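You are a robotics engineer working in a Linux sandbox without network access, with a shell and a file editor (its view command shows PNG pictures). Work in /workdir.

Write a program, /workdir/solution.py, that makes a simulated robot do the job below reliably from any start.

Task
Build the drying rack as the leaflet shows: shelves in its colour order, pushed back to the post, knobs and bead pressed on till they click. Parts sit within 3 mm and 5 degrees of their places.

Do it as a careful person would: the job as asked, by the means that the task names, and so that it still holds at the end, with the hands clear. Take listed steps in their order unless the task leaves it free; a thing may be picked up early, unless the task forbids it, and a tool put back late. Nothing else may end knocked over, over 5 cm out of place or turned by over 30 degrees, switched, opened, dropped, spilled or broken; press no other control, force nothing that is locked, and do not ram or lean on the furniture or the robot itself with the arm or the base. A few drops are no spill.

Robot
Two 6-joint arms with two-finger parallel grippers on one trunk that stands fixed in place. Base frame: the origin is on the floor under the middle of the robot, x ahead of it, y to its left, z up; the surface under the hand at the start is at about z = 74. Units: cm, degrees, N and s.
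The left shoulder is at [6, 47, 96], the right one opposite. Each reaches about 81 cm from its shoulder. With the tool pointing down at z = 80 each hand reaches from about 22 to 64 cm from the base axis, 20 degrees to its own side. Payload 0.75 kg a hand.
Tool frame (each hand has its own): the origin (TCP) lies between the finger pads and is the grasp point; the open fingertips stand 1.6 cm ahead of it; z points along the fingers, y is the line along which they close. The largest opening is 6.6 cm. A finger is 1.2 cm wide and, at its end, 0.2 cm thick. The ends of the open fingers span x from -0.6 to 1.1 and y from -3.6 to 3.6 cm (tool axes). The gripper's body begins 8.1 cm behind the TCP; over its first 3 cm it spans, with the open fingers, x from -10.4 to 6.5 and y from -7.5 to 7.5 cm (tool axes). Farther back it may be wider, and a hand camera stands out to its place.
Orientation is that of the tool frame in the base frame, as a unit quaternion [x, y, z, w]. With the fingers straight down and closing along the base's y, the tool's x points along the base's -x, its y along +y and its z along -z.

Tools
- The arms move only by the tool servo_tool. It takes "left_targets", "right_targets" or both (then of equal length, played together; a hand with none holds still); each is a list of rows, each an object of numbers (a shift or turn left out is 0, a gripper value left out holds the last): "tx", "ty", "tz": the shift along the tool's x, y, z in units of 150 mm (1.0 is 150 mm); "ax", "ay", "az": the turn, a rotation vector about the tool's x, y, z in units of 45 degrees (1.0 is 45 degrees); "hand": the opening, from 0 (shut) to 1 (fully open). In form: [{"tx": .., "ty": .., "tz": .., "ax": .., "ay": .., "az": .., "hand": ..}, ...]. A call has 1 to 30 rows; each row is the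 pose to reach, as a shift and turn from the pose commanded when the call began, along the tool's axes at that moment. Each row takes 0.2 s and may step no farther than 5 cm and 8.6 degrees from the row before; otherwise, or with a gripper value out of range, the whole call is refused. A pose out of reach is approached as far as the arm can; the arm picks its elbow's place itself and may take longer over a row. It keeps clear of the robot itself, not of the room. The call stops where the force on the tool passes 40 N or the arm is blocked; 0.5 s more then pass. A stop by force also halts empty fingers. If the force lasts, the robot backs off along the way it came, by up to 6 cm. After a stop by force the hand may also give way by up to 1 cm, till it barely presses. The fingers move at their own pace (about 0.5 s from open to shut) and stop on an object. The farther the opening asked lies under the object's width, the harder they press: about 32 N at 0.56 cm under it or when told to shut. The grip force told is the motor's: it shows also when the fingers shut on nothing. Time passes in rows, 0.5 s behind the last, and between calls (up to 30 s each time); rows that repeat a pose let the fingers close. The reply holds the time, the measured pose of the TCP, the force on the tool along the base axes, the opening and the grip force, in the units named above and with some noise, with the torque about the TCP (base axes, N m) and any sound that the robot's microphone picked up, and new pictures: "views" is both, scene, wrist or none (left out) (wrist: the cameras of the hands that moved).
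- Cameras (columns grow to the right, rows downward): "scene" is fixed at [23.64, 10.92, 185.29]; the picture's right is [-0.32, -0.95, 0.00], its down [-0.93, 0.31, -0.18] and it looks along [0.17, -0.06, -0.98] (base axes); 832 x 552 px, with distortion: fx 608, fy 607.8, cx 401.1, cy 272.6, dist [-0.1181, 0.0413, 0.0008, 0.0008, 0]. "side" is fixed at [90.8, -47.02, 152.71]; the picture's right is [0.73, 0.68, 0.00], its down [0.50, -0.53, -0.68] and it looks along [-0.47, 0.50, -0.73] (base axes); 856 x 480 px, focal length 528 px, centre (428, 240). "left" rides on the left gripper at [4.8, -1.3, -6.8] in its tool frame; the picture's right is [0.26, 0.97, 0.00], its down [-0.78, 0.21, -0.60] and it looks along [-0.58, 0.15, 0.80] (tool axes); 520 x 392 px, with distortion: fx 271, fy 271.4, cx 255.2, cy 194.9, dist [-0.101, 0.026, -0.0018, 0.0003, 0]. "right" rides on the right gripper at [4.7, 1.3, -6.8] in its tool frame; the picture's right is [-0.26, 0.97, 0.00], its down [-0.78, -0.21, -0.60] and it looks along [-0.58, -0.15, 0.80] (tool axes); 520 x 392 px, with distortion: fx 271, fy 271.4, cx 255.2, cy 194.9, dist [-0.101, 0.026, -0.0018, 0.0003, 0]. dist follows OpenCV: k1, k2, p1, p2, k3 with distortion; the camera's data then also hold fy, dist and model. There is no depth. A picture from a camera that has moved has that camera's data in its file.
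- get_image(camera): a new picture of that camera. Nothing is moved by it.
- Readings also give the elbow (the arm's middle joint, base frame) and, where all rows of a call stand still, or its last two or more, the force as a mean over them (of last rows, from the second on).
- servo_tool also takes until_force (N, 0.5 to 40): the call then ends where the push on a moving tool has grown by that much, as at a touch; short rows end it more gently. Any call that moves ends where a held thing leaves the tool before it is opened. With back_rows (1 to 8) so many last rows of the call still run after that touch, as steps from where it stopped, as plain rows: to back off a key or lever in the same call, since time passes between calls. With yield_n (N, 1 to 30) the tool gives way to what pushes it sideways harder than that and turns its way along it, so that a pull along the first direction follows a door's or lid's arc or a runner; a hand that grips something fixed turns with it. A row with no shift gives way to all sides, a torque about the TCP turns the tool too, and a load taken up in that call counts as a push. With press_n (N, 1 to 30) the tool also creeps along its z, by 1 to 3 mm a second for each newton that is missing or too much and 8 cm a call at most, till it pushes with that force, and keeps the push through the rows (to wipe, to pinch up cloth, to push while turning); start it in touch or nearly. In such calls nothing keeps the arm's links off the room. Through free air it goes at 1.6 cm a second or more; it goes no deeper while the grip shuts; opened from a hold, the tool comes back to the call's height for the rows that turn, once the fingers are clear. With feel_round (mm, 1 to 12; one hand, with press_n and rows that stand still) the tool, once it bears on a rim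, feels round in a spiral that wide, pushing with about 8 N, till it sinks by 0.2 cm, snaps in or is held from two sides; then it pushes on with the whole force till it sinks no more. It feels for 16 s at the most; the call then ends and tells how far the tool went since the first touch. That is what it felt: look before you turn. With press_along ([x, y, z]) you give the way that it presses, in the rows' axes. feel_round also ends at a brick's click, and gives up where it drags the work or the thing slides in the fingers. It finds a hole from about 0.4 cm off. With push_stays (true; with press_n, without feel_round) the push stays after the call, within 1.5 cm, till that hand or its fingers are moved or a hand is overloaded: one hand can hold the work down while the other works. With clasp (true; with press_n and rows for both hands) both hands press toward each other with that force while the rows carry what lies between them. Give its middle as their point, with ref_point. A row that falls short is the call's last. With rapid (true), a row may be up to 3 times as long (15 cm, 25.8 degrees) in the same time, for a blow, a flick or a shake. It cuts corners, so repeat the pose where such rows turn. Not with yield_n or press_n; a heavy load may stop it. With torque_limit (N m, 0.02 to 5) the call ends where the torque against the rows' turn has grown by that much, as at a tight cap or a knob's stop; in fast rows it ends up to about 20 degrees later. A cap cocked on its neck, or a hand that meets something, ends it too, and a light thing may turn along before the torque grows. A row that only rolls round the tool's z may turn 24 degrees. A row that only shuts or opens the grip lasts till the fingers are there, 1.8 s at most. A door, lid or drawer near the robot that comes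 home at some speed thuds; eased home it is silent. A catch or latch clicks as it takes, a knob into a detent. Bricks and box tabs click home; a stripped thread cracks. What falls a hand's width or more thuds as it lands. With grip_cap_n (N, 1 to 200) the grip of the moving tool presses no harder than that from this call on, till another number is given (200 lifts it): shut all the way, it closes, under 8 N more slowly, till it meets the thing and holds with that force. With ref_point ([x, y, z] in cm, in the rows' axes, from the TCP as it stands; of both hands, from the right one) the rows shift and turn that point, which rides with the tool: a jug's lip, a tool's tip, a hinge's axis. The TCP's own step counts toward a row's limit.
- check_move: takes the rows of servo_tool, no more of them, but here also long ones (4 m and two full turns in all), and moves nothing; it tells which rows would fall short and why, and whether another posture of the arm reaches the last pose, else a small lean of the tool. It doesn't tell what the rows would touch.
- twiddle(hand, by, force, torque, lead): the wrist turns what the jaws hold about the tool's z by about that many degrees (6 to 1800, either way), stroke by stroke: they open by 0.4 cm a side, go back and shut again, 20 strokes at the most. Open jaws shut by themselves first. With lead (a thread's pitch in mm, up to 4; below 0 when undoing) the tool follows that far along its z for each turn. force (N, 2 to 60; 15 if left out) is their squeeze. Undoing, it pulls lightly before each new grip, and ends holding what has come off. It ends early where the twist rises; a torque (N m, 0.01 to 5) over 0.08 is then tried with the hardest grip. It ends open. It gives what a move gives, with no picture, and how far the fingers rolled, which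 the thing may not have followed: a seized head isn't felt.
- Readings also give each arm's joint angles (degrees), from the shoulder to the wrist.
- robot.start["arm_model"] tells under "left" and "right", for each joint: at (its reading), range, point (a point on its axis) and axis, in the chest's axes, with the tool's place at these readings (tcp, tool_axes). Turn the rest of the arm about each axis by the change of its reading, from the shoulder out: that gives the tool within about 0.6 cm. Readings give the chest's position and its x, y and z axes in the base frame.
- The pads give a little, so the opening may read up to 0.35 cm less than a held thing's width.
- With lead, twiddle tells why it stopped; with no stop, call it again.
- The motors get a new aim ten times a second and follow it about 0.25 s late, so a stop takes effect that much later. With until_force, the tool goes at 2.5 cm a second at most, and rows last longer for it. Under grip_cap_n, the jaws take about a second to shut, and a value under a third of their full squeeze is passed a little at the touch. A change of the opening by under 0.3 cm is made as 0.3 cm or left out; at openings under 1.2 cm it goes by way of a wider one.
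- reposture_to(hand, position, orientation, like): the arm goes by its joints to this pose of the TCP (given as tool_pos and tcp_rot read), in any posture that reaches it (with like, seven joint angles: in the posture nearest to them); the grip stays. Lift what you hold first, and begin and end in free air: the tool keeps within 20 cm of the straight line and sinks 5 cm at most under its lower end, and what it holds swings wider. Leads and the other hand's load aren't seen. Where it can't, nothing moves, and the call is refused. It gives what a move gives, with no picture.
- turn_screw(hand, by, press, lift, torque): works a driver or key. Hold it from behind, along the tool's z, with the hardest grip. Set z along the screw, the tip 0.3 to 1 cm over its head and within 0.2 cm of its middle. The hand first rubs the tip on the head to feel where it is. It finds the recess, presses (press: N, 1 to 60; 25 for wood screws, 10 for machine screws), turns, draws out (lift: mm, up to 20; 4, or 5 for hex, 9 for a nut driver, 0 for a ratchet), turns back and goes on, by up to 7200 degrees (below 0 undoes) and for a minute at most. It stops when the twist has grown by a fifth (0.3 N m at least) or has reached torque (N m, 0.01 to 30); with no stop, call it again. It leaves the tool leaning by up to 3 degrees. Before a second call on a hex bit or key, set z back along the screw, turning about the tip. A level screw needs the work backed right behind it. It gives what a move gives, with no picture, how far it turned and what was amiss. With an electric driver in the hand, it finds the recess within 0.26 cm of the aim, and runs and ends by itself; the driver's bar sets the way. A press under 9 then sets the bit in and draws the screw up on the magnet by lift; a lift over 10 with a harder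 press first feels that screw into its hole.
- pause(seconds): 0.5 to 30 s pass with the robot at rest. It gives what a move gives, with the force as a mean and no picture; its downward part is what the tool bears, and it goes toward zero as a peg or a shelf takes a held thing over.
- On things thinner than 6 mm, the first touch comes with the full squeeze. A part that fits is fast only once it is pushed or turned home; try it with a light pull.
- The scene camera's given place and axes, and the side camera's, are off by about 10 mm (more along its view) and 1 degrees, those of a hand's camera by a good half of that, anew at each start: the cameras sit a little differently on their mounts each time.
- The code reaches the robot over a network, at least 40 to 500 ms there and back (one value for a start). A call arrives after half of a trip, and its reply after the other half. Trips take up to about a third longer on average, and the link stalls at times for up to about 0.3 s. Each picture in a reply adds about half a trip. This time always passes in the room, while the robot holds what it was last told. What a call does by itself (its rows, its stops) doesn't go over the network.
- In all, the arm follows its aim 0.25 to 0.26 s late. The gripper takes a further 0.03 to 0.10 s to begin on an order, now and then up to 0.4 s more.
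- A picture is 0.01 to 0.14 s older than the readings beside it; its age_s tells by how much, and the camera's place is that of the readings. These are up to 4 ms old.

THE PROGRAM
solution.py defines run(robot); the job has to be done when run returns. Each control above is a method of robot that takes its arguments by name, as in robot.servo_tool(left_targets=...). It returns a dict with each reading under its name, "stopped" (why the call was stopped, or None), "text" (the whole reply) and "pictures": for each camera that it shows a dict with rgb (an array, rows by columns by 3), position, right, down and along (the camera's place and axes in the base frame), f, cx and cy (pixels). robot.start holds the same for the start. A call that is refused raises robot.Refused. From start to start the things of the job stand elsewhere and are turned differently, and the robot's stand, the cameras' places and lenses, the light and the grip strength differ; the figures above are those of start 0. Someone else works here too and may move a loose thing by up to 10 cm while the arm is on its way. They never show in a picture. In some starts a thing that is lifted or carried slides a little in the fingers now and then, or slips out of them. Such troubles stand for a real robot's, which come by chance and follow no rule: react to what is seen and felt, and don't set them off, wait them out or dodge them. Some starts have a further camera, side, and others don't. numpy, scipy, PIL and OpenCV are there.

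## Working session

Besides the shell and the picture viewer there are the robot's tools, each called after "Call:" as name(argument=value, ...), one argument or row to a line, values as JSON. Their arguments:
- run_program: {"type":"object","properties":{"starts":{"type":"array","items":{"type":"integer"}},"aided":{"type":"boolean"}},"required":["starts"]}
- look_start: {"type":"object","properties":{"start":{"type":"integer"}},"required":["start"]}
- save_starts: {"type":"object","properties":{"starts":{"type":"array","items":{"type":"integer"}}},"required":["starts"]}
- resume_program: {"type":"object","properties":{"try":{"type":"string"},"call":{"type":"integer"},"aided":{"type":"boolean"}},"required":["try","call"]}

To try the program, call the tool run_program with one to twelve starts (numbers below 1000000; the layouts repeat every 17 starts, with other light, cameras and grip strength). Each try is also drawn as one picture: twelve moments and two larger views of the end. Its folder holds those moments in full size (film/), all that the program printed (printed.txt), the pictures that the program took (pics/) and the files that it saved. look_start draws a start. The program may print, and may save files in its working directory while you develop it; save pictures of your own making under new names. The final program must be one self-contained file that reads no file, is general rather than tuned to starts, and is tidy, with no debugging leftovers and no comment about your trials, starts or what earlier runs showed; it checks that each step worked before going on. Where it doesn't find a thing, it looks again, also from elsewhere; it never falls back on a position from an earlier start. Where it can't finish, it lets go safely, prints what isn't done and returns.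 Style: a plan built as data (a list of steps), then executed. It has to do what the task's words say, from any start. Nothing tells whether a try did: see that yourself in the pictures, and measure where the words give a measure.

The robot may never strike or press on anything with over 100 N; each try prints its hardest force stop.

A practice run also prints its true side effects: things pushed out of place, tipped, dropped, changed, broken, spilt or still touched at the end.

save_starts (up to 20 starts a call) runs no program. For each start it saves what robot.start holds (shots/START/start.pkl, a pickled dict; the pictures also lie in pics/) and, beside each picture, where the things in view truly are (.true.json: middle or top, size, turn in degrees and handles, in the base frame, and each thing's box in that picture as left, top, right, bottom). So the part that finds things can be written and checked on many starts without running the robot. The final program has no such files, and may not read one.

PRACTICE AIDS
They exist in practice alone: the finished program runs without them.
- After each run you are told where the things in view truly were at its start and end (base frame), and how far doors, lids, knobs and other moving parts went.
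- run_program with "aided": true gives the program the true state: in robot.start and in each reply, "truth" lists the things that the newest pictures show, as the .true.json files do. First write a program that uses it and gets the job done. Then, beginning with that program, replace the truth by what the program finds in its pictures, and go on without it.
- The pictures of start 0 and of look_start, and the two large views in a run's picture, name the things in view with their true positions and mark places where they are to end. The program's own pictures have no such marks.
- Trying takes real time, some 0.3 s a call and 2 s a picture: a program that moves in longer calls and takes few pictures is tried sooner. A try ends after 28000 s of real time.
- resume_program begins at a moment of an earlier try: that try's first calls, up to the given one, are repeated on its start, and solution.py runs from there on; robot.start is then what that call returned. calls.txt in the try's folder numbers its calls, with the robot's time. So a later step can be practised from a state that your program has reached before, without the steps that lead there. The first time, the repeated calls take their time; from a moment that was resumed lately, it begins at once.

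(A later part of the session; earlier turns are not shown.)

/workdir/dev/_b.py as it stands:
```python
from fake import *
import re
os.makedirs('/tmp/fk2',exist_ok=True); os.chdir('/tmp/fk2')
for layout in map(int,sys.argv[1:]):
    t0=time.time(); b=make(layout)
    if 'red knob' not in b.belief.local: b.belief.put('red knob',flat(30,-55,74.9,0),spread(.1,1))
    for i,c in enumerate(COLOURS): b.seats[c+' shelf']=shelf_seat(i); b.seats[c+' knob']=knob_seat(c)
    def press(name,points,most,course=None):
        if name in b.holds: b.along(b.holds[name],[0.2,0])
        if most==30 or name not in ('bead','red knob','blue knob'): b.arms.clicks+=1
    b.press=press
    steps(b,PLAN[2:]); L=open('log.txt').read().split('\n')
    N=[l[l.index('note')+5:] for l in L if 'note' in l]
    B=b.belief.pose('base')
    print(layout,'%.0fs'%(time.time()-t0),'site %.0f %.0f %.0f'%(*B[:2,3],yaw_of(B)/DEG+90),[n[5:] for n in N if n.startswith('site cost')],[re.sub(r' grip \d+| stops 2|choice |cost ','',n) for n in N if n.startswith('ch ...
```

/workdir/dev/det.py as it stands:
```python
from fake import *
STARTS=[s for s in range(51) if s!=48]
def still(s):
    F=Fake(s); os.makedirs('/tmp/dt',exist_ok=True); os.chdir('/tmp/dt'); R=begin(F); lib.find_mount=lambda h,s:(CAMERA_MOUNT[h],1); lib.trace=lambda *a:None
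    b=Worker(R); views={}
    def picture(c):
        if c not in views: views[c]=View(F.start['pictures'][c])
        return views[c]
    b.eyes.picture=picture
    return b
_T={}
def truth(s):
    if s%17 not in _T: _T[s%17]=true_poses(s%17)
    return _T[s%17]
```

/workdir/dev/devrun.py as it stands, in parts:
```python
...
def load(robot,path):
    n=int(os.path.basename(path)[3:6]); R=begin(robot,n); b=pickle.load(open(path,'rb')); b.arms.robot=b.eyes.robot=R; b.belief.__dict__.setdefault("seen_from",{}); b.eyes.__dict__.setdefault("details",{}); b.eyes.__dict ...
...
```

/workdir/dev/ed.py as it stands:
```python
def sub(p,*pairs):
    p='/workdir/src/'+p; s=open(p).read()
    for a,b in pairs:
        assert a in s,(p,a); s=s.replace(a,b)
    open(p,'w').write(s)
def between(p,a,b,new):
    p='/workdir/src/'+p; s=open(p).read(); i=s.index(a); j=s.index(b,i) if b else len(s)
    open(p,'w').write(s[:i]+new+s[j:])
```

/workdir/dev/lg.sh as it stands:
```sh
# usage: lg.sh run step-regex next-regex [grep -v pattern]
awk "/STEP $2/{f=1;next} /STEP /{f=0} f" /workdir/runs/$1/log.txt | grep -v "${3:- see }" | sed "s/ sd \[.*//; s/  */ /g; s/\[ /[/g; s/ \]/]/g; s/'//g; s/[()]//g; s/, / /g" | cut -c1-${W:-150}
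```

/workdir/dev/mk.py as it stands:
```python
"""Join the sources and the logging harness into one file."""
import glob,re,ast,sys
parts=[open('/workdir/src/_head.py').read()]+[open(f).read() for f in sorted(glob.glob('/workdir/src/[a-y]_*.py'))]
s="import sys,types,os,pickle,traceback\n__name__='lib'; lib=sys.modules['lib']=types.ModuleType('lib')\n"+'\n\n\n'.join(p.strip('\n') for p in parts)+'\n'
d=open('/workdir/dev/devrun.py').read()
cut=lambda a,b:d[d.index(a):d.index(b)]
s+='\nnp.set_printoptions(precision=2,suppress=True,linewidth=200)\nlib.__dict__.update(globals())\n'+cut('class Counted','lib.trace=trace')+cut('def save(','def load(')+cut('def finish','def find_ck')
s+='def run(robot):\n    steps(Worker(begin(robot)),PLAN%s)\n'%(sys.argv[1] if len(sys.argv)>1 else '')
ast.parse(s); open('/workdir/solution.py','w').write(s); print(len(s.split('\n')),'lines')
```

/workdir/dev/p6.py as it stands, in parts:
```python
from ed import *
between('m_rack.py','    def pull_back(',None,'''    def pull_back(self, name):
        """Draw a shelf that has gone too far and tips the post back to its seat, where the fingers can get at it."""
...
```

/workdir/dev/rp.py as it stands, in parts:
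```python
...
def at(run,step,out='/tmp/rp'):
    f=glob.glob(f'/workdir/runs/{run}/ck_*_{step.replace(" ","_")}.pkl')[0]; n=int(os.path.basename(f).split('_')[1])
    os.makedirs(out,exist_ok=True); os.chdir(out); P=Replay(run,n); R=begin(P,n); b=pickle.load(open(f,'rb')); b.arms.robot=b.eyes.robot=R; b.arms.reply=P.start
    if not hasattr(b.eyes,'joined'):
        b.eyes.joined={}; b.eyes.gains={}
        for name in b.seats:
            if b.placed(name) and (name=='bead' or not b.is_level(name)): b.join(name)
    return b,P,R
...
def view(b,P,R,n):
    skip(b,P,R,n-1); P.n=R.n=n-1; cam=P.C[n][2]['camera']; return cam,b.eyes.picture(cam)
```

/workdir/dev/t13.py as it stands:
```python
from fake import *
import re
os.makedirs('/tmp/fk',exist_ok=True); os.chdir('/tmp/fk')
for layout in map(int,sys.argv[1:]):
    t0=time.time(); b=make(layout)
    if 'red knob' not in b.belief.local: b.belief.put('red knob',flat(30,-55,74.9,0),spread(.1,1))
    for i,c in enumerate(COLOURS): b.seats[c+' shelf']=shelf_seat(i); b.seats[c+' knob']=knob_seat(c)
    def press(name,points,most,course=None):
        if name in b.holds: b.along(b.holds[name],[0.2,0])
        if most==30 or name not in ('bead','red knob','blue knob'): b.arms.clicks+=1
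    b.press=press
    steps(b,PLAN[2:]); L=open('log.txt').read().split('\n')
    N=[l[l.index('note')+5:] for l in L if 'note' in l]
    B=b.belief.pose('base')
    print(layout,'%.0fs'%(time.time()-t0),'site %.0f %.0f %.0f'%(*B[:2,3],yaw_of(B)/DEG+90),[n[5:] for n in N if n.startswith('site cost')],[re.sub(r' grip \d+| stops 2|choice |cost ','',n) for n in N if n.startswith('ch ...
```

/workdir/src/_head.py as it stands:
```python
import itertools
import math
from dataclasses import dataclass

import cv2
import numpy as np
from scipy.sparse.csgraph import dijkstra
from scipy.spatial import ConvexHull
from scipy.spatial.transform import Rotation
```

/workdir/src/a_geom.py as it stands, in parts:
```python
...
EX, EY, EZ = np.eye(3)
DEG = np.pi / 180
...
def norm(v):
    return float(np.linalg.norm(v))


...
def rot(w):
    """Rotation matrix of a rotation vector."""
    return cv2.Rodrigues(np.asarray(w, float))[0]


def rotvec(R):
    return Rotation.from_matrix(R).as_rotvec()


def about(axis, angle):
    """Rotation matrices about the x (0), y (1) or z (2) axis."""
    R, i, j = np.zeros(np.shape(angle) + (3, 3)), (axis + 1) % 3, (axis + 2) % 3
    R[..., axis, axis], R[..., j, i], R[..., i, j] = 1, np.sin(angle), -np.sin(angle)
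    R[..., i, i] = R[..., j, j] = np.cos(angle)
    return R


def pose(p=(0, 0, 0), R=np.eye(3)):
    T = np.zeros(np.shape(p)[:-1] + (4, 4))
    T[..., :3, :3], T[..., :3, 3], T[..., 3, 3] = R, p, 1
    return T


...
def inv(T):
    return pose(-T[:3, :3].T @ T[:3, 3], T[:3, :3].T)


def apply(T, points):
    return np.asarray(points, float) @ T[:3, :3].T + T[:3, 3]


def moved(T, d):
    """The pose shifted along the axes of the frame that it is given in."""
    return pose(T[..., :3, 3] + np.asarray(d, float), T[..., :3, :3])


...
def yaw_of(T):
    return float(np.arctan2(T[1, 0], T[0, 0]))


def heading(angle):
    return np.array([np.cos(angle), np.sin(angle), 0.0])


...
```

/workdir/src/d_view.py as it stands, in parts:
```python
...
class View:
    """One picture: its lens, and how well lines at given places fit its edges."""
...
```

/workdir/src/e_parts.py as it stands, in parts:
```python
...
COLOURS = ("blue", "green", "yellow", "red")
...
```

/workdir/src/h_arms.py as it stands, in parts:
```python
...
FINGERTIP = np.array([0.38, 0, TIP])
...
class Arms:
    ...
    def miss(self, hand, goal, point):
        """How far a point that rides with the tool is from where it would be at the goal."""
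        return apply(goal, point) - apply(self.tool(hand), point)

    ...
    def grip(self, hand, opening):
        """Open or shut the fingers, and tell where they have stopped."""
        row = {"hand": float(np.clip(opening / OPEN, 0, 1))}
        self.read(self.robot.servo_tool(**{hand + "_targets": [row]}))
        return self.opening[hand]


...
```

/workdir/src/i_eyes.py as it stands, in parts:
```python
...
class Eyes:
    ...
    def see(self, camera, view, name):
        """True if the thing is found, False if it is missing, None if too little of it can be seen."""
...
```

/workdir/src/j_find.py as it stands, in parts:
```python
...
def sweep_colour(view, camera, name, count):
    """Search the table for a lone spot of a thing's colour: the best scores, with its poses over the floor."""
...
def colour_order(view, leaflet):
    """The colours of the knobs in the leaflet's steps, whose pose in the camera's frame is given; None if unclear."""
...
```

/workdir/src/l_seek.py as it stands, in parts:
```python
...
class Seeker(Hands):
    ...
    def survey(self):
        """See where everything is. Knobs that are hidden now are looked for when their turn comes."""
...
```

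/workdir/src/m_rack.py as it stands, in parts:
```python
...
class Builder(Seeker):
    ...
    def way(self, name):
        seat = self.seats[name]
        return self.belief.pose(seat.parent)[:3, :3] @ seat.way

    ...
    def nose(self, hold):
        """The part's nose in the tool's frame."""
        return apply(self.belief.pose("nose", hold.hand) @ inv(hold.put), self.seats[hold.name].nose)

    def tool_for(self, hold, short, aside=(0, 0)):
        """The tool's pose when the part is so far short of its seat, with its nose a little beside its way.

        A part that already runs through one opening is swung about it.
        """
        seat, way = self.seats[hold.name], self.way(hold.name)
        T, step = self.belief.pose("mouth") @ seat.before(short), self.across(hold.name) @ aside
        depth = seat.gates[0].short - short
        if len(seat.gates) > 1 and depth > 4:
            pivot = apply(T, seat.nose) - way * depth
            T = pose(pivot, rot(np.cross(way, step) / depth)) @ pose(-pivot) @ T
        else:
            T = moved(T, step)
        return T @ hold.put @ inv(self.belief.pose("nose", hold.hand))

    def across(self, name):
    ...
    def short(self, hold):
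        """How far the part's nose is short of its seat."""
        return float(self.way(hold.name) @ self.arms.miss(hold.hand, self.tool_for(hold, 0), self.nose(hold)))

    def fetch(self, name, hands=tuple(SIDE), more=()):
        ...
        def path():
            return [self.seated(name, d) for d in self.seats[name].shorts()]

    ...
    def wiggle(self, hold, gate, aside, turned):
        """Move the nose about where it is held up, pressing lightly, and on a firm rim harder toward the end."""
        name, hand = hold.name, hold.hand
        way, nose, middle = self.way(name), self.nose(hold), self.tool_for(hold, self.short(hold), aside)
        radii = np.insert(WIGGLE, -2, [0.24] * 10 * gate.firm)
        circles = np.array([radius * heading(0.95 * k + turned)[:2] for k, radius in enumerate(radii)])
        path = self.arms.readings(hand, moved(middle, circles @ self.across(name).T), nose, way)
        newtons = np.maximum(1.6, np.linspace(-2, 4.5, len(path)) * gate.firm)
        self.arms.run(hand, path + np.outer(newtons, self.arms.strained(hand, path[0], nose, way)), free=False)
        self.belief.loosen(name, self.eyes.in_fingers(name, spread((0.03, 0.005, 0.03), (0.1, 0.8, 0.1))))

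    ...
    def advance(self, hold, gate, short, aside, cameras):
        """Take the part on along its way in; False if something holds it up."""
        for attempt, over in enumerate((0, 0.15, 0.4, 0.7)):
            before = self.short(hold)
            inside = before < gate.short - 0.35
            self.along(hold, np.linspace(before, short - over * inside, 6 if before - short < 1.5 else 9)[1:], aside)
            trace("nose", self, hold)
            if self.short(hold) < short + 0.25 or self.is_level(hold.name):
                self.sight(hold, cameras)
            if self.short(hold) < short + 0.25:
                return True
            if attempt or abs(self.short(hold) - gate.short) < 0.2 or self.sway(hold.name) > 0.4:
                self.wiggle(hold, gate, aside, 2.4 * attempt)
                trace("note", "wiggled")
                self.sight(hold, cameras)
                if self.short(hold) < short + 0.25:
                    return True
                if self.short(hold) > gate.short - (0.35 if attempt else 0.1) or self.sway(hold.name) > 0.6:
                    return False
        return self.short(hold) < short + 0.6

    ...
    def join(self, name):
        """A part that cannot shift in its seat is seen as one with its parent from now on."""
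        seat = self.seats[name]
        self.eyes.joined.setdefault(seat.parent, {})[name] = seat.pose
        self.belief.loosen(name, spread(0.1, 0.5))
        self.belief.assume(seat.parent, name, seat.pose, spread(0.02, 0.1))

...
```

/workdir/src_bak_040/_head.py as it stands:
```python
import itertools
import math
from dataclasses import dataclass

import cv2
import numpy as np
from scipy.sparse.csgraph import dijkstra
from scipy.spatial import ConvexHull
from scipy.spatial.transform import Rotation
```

```bash
cd /workdir/dev; cat > t69.py <<'E'
from devrun import *
for run in sys.argv[1:]:
    out=[]
    for f in sorted(glob.glob(f'/workdir/runs/{run}/ck_*.pkl'),key=lambda f:int(os.path.basename(f).split('_')[1]))[3:11]:
        b=pickle.load(open(f,'rb')); B=b.belief.pose('base'); out.append('%s %.1f %.1f %.0f'%(os.path.basename(f)[7:12],*B[:2,3],yaw_of(B)/DEG+90))
    print(run,[(s*[1,1,57.3]+[0,0,90]).round(1).tolist() for s in b.sites],'; '.join(out))
E
python t69.py 040_start{67,74,75,80}; python - <<'E'
import pickle
C=pickle.load(open('/workdir/runs/040_start80/calls.pkl','rb'))
for n in (226,262,270,285,288): print(n,C[n-1][3]['left_joint angles'])
E
grep -n "JOINT_LOW\|JOINT_HIGH" ../src/a_geom.py; W=110 bash lg.sh 040_start67 "rod" | cut -d' ' -f2,4- | sed 's/ \[[^[]*\] lean/ lean/' | head -60
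```

```text
040_start67 [[41.0, -1.5, -0.0], [45.0, -1.5, -0.0]] left_ 41.3 -1.8 -1; right 41.2 -1.6 -1; post. 41.2 -1.7 -0; push. 41.2 -1.7 -0; yoke. 44.7 -1.7 -0; rod.p 44.7 -1.7 -0; bead. 44.6 -1.6 -0; blue_ 44.7 -1.8 0
040_start74 [[39.5, -4.5, -0.0], [46.5, -4.5, -0.0]] left_ 39.6 -4.3 -1; right 39.3 -4.4 -1; post. 39.4 -4.3 -1; push. 39.6 -4.3 -1; yoke. 46.0 -4.4 -1; rod.p 46.0 -4.4 -1; bead. 46.0 -4.4 -1; blue_ 46.0 -4.4 -1
040_start75 [[39.5, 1.5, -0.0], [46.5, 1.5, -0.0]] left_ 40.1 1.2 -1; right 40.3 1.0 -1; post. 40.2 1.1 -1; push. 40.1 1.1 -1; yoke. 46.1 1.1 -1; rod.p 46.0 1.1 -1; bead. 46.0 1.0 -1; blue_ 46.0 1.0 -1
040_start80 [[39.5, 0.0, -0.0], [46.5, 0.0, -0.0]] left_ 40.3 -0.3 -1; right 40.4 -0.4 -2; post. 40.4 -0.3 -2; push. 40.4 -0.4 -2; yoke. 46.0 -0.3 -3; rod.p 46.0 -0.3 -3; bead. 46.0 -0.4 -3; blue_ 46.0 -0.4 -3
226 [24.5, 18.4, 0.0, 88.1, 18.7, 65.0, -75.8]
262 [38.2, 31.9, 0.0, 66.1, 12.9, 72.1, -56.2]
270 [41.7, 38.0, 0.0, 54.7, 7.9, 79.8, -50.2]
285 [47.7, 55.8, 0.0, 21.1, -9.0, 106.8, -47.3]
288 [48.0, 57.2, 0.0, 18.3, -9.3, 107.8, -47.4]
116:JOINT_LOW = np.array([-175, -104, 2, -175, -105, -175]) * DEG
117:JOINT_HIGH = np.array([175, 70, 178, 175, 126, 175]) * DEG
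217 note choice rod left cost 0.3 grip 3 stops 2
225 miss take [0.2 -0.08 0.21]
227 note grip rod 2.06 for 2.11 force 29.3
237 nose 17.60 [0. -0.24 -0.39] [0.38 0.47 -0.4] lean -0.08
237 note peck rod 14.7 [0. 0.08] mouth [0.06 0.02 0.02]
240 nose 15.36 [0. -0.27 -0.3] [-0. 0.52 -0.37] lean -0.06
243 nose 15.21 [-0. -0.17 0.32] [0.1 -0.38 -1.13] lean -0.10
246 nose 15.39 [0. 0.08 -0.05] [-0.67 0.29 0.34] lean -0.07
247 nose 14.21 [-0. 0.01 0.11] [1.23 -0.05 -0.08] lean -0.07
249 nose 14.65 [-0. -0.09 0.14] [0.82 -0.27 -0.45] lean 0.34
250 note wiggled
252 nose 13.94 [-0. -0.4 -0.01] [0.46 -0.12 -0.22] lean -0.03
253 nose 13.01 [0. -0.14 -0.05] [-0.16 0.06 -0.38] lean -0.03
255 nose 13.61 [-0. -0.18 0.03] [-0.15 -0.39 -0.36] lean 0.59
256 nose 13.15 [-0. -0.06 0.] [1.11 0.27 -0.51] lean 0.59
258 nose 13.51 [0. -0.11 -0.03] [1.21 0.18 -0.57] lean 0.93
259 note wiggled
261 nose 13.54 [-0. -0.13 0.01] [0.86 0.27 -0.2] lean 0.92
262 nose 13.09 [0. 0. -0.28] [2.54 0.73 -0.22] lean 0.92
264 nose 13.61 [-0. -0.48 0.09] [2.51 -2.63 -2.03] lean 1.32
265 note wiggled
267 nose 11.46 [-0. -0.05 -0.] [0.18 0.81 0.39] lean -0.55
268 nose 8.51 [0. -0.05 -0.15] [0.02 -0.71 -0.19] lean -0.55
270 nose 9.29 [-0. -0.11 0.14] [-0.27 -1.5 0.6] lean 0.20
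271 nose 8.37 [0. -0.1 -0.15] [0.06 -0.36 -0.22] lean 0.20
273 nose 8.87 [-0. -0.14 0.16] [0.29 -1.58 -0.06] lean 0.69
274 note wiggled
276 nose 8.45 [-0. -0.2 0.11] [0.54 -0.7 -0.16] lean 0.45
277 nose 4.33 [0. 0.1 -0.07] [-0.08 0.04 0.2] lean 0.45
279 nose 4.59 [-0. -0.07 0.29] [-0.46 -1.43 -0.05] lean 0.70
280 nose 4.07 [-0. -0.01 0.22] [1.79 -0.25 -0.15] lean 0.70
282 nose 4.13 [-0. -0.07 -0.] [1.8 0.35 -0.24] lean 0.75
284 nose 4.24 [-0. 0.14 -0.] [1.74 0.2 -0.01] lean 0.77
284 note peck rod 2.5 [0. 0.08] mouth [0.13 -0.12 0.02]
287 nose 3.14 [-0. -0.09 0.06] [0.35 -0.22 -0.39] lean 0.80
288 nose 1.92 [-0. -0.01 0.01] [0.06 -0.16 -0.07] lean 0.80
290 nose 1.82 [-0. -0.1 0.05] [0.11 -0.25 -0.48] lean 0.81
291 nose 0.95 [0. 0.07 -0.09] [0.12 0.5 -0.42] lean 0.81
293 nose 1.36 [-0. -0.04 0.01] [0.27 -0.07 -0.36] lean 1.21
294 note wiggled
296 nose 1.38 [-0. -0.03 0.01] [0.13 0.01 -0.29] lean 1.17
297 nose 1.05 [0. 0.06 -0.17] [1.68 0.63 -0.16] lean 1.17
299 nose 1.33 [0. -0.02 0.] [1.71 -0.16 -0.3] lean 1.44
300 note wiggled
302 nose 1.33 [-0. -0.02 0.02] [1.44 -0.27 -0.06] lean 1.33
302 note peck rod 2.5 [0. 0.08] mouth [0.12 -0.12 0.01]
305 nose 1.69 [-0. -0.12 0.14] [-0.71 -0.51 -0.59] lean -0.01
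308 nose 3.52 [-0. 0.14 0.71] [-0.13 -3.44 0.22] lean 0.16
311 nose 3.40 [-0. 0.06 0.08] [0.17 -0.15 0.34] lean 0.36
312 nose 1.97 [-0. -0.01 0.1] [0.01 0.02 -0.36] lean 0.36
314 nose 2.69 [-0. 0. 0.06] [0.16 -0.29 -0.53] lean 1.01
315 note wiggled
317 nose 2.64 [-0. 0. 0.05] [-0.28 -0.36 0.01] lean 1.04
317 note peck rod 2.5 [0.06 0.16] mouth [0.13 -0.11 0.02]
320 nose 2.73 [-0. 0.13 0.41] [-0.55 -1.85 0.49] lean 0.60
323 nose 2.85 [-0. 0.36 0.38] [-0.63 -1.55 1.6] lean 0.32
326 nose 2.86 [-0. 0.18 0.5] [-1.39 -2.15 0.71] lean 0.10
327 nose 1.94 [-0. 0.07 0.14] [0.11 -0.55 0.23] lean 0.10
329 nose 1.93 [-0. 0.13 0.05] [-0.08 -0.18 0.39] lean 0.09
330 nose 0.81 [-0. 0.14 0.09] [0.01 -0.25 0.4] lean 0.09
```

```bash
cd /workdir/dev; cat > p7.py <<'E'
from ed import *
sub('m_rack.py',
('''        A part that already runs through one opening is swung about it.
''','''        A part that already runs through one opening is swung about it. It also swings in the
        fingers then, which the tool follows only a little way.
'''),
('''        if len(seat.gates) > 1 and depth > 4:
            pivot = apply(T, seat.nose) - way * depth
            T = pose(pivot, rot(np.cross(way, step) / depth)) @ pose(-pivot) @ T
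        else:
            T = moved(T, step)
        return T @ hold.put @ inv(self.belief.pose("nose", hold.hand))
''','''        tool = inv(self.belief.pose("nose", hold.hand))
        if len(seat.gates) == 1 or depth <= 4:
            return moved(T, step) @ hold.put @ tool
        pivot, pads = apply(T, seat.nose) - way * depth, FINGERTIP - 0.7 * EZ
        swung = rotvec((inv(tool) @ hold.take @ hold.grip.tool)[:3, :3])[1]
        tool = tool @ pose(pads, about(1, swung - np.clip(swung, -8 * DEG, 8 * DEG))) @ pose(-pads)
        return pose(pivot, rot(np.cross(way, step) / depth)) @ pose(-pivot) @ T @ hold.put @ tool
'''),
("6 if before - short < 1.5 else 9)[1:], aside)","6 if before - short < 1.5 else 9)[1:], aside,\n                       free=hold.name == \"rod\" and not attempt)"),
("        circles = np.array([radius * heading(0.95 * k + turned)[:2] for k, radius in enumerate(radii)])\n",
 "        crosswise = name == \"rod\" and self.short(hold) < gate.short - 0.5\n        circles = np.array([radius * heading((2.4 if crosswise else 0.95) * k + turned)[:2] for k, radius in enumerate(radii)])\n"),
('''        return float(self.way(hold.name) @ self.arms.miss(hold.hand, self.tool_for(hold, 0), self.nose(hold)))
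''','''        seat = self.seats[hold.name]
        home = apply(self.belief.pose("mouth") @ seat.pose, seat.nose)
        return float(self.way(hold.name) @ (home - apply(self.arms.tool(hold.hand), self.nose(hold))))
'''))
E
python p7.py; python t13.py 2 > /tmp/a.txt & sed 's#/tmp/fk#/tmp/fk2#g' t13.py > _b.py; python _b.py 4; wait; cat /tmp/a.txt; ls *.py | tr '\n' ' '; grep -l "survey" t*.py
```

```text
4 45s site 45 4 0 ['cost 14.3 nearer 4 []'] ['blue shelf left 0.1 stops 3', 'red shelf right 3.8'] [] []
2 45s site 45 5 8 ['cost 13.0 nearer 4 []'] ['blue shelf left 0.0 stops 3', 'blue knob left 3.9 stops 3', 'blue knob left 5.5', 'green shelf right 3.2'] [] []
_b.py ba.py ba2.py ba3.py build.py cad.py det.py devrun.py e.py e1.py e2.py e3.py ed.py fake.py fing.py leads.py lib.py mk.py mont.py p1.py p2.py p3.py p4.py p5.py p6.py p7.py rp.py s1.py s2.py s3.py summ.py sup.py t1.py t10.py t11.py t12.py t13.py t13b.py t14.py t15.py t16.py t17.py t18.py t19.py t2.py t20.py t21.py t22.py t23.py t24.py t25.py t26.py t27.py t28.py t3.py t30.py t31.py t32.py t33.py t34.py t35.py t36.py t37.py t38.py t39.py t4.py t40.py t41.py t42.py t5.py t50.py t51.py t52.py t53.py t6.py t60.py t61.py t62.py t63.py t64.py t65.py t66.py t67.py t68.py t69.py t7.py t8.py t9.py u1.py u2.py u3.py x10.py x11.py x12.py x13.py x2.py x20.py x3.py x4.py x5.py x6.py x7.py x8.py x9.py xbot.py y1.py y2.py t34.py
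t37.py
```

```bash
cd /workdir/dev; cat t37.py; cat > t70.py <<'E'
from rp import *
b,P,R=at('040_start75','green knob')
cam,v=view(b,P,R,433); b.eyes.see(cam,v,'right board'); print(b.eyes.gains,[(round(float(s),2),T[:2,3]) for s,T in sweep_colour(v,b.belief.pose('right camera'),'green knob',2)])
cam,v=view(b,P,R,441); b.eyes.see(cam,v,'right board'); print(b.eyes.gains,[(round(float(s),2),T[:2,3]) for s,T in sweep_colour(v,b.belief.pose('right camera'),'green knob',2)])
E
python t70.py
```

```text
from det import *
for s in map(int,sys.argv[1:]):
    b=still(s); b.stand_aside=lambda:None; b.watch=b.rest=lambda *a:False; b.find=lambda n:None
    try: b.survey()
    except Exception as e: print(s,repr(e)); continue
    b.arms.robot=b.eyes.robot=None; del b.eyes.picture, b.stand_aside,b.watch,b.rest,b.find; b.arms.reply=None
    pickle.dump(b,open('/tmp/dt/w%d.pkl'%s,'wb'))
{'right': array([0.88, 1.  , 1.1 ])} [(0.4, array([ 50.2, -15.8])), (0.0, array([50. , -9.4]))]
{'right': array([0.88, 1.  , 1.1 ])} [(0.72, array([ 50.2, -15.8])), (0.0, array([ 56.8, -24. ]))]
```

```bash
cd /workdir/dev; cat det.py t34.py
```

```text
from fake import *
STARTS=[s for s in range(51) if s!=48]
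def still(s):
    F=Fake(s); os.makedirs('/tmp/dt',exist_ok=True); os.chdir('/tmp/dt'); R=begin(F); lib.find_mount=lambda h,s:(CAMERA_MOUNT[h],1); lib.trace=lambda *a:None
    b=Worker(R); views={}
    def picture(c):
        if c not in views: views[c]=View(F.start['pictures'][c])
        return views[c]
    b.eyes.picture=picture
    return b
_T={}
def truth(s):
    if s%17 not in _T: _T[s%17]=true_poses(s%17)
    return _T[s%17]
from det import *
import devrun
for s in map(int,sys.argv[1:]):
    b=still(s); os.makedirs('/tmp/dt/%d'%s,exist_ok=True); os.chdir('/tmp/dt/%d'%s); G['file']=open('log.txt','w'); G['truth']=truth(s); lib.trace=devrun.trace
    b.stand_aside=lambda:None; b.watch=b.rest=lambda *a:False; b.find=lambda n:log('FIND',n); t0=time.time()
    try: b.survey(); v=b.eyes.picture('scene'); colour_order(v,b.belief.pose('leaflet','scene camera'))
    except Exception: log(traceback.format_exc())
    log('time %.0f'%(time.time()-t0),len(b.clutter.centres))
```

```bash
cd /workdir/dev; cat > t71.py <<'E'
from det import *
for s in map(int,sys.argv[1:]):
    b=still(s); b.stand_aside=lambda:None; b.watch=b.rest=lambda *a:False; miss=[]; b.find=miss.append
    try: b.survey(); v=View(b.arms.robot.start['pictures']['scene'],b.eyes.gains['scene']); o=colour_order(v,b.belief.pose('leaflet','scene camera'))
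    except Exception as e: print(s,repr(e)); continue
    T=truth(s); d={n:(b.belief.pose(n)-T[n])[:2,3] for n in T if n in b.belief.local}; m=np.median(list(d.values()),0)
    bad=[(n,round(norm(e-m),1)) for n,e in d.items() if norm(e-m)>2.2]+[n for n in T if n not in d]
    if bad or miss or o!=COLOURS: print(s,bad,miss,o,flush=True)
E
python t71.py $(seq 0 24) > /tmp/a.txt 2>&1 & python t71.py $(seq 25 47) 49 50; wait; cat /tmp/a.txt; python mk.py
```

```text
25 ['yellow shelf'] ['yellow shelf'] ('blue', 'green', 'yellow', 'red')
26 ['yellow shelf'] ['yellow shelf'] ('blue', 'green', 'yellow', 'red')
27 ['yellow shelf', 'yellow knob'] ['yellow shelf'] ('blue', 'green', 'yellow', 'red')
28 ['yellow shelf'] ['yellow shelf'] ('blue', 'green', 'yellow', 'red')
29 ['red shelf'] ['red shelf'] ('blue', 'green', 'yellow', 'red')
32 ['green shelf', 'red knob'] ['green shelf'] ('blue', 'green', 'yellow', 'red')
34 [] [] None
36 ['yellow shelf'] ['yellow shelf'] ('blue', 'green', 'yellow', 'red')
37 ['yellow shelf', 'red knob'] ['yellow shelf'] ('blue', 'green', 'yellow', 'red')
40 ['green shelf', 'red knob'] ['green shelf'] ('blue', 'green', 'yellow', 'red')
41 ['red knob'] [] ('blue', 'green', 'yellow', 'red')
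42 ['yellow shelf'] ['yellow shelf'] ('blue', 'green', 'yellow', 'red')
43 ['yellow shelf'] ['yellow shelf'] ('blue', 'green', 'yellow', 'red')
44 ['blue shelf'] ['blue shelf'] ('blue', 'green', 'yellow', 'red')
45 [] [] None
47 ['yellow shelf'] ['yellow shelf'] ('blue', 'green', 'yellow', 'red')
49 [('green shelf', 11.0), 'yellow shelf', 'blue knob', 'red knob'] ['yellow shelf'] ('blue', 'green', 'yellow', 'red')
50 ['green shelf', 'red knob'] ['green shelf'] ('blue', 'green', 'yellow', 'red')
0 ['red shelf'] ['red shelf'] ('blue', 'green', 'yellow', 'red')
2 [('blue knob', 28.4), 'blue shelf'] ['blue shelf'] ('blue', 'green', 'yellow', 'red')
3 ['red knob'] [] ('blue', 'green', 'yellow', 'red')
6 ['green shelf', 'red knob'] ['green shelf'] ('blue', 'green', 'yellow', 'red')
7 ['blue shelf', 'red shelf'] ['blue shelf', 'red shelf'] ('blue', 'green', 'yellow', 'red')
9 ['red knob'] [] ('blue', 'green', 'yellow', 'red')
10 ['blue shelf', 'green shelf'] ['blue shelf', 'green shelf'] ('blue', 'green', 'yellow', 'red')
11 ['blue knob', 'green knob'] [] ('blue', 'green', 'yellow', 'red')
12 ['red shelf'] ['red shelf'] ('blue', 'green', 'yellow', 'red')
13 ['blue shelf', 'red knob'] ['blue shelf'] ('blue', 'green', 'yellow', 'red')
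14 [('right panel', 41.4), ('right board', 45.9), ('yoke', 44.6), ('bead', 47.9)] [] ('blue', 'green', 'yellow', 'red')
16 ['yellow shelf'] ['yellow shelf'] ('blue', 'green', 'yellow', 'red')
18 ['blue knob'] [] ('blue', 'green', 'yellow', 'red')
20 ['yellow shelf', 'red knob'] ['yellow shelf'] ('blue', 'green', 'yellow', 'red')
21 ['yellow shelf'] ['yellow shelf'] ('blue', 'green', 'yellow', 'red')
22 KeyError('base')
23 [('right panel', 27.8), ('right board', 27.7), ('yoke', 27.9), ('bead', 27.8), 'green knob', 'red knob'] [] ('blue', 'green', 'yellow', 'red')
24 ['blue knob', 'red knob'] [] ('blue', 'green', 'yellow', 'red')
3291 lines
```

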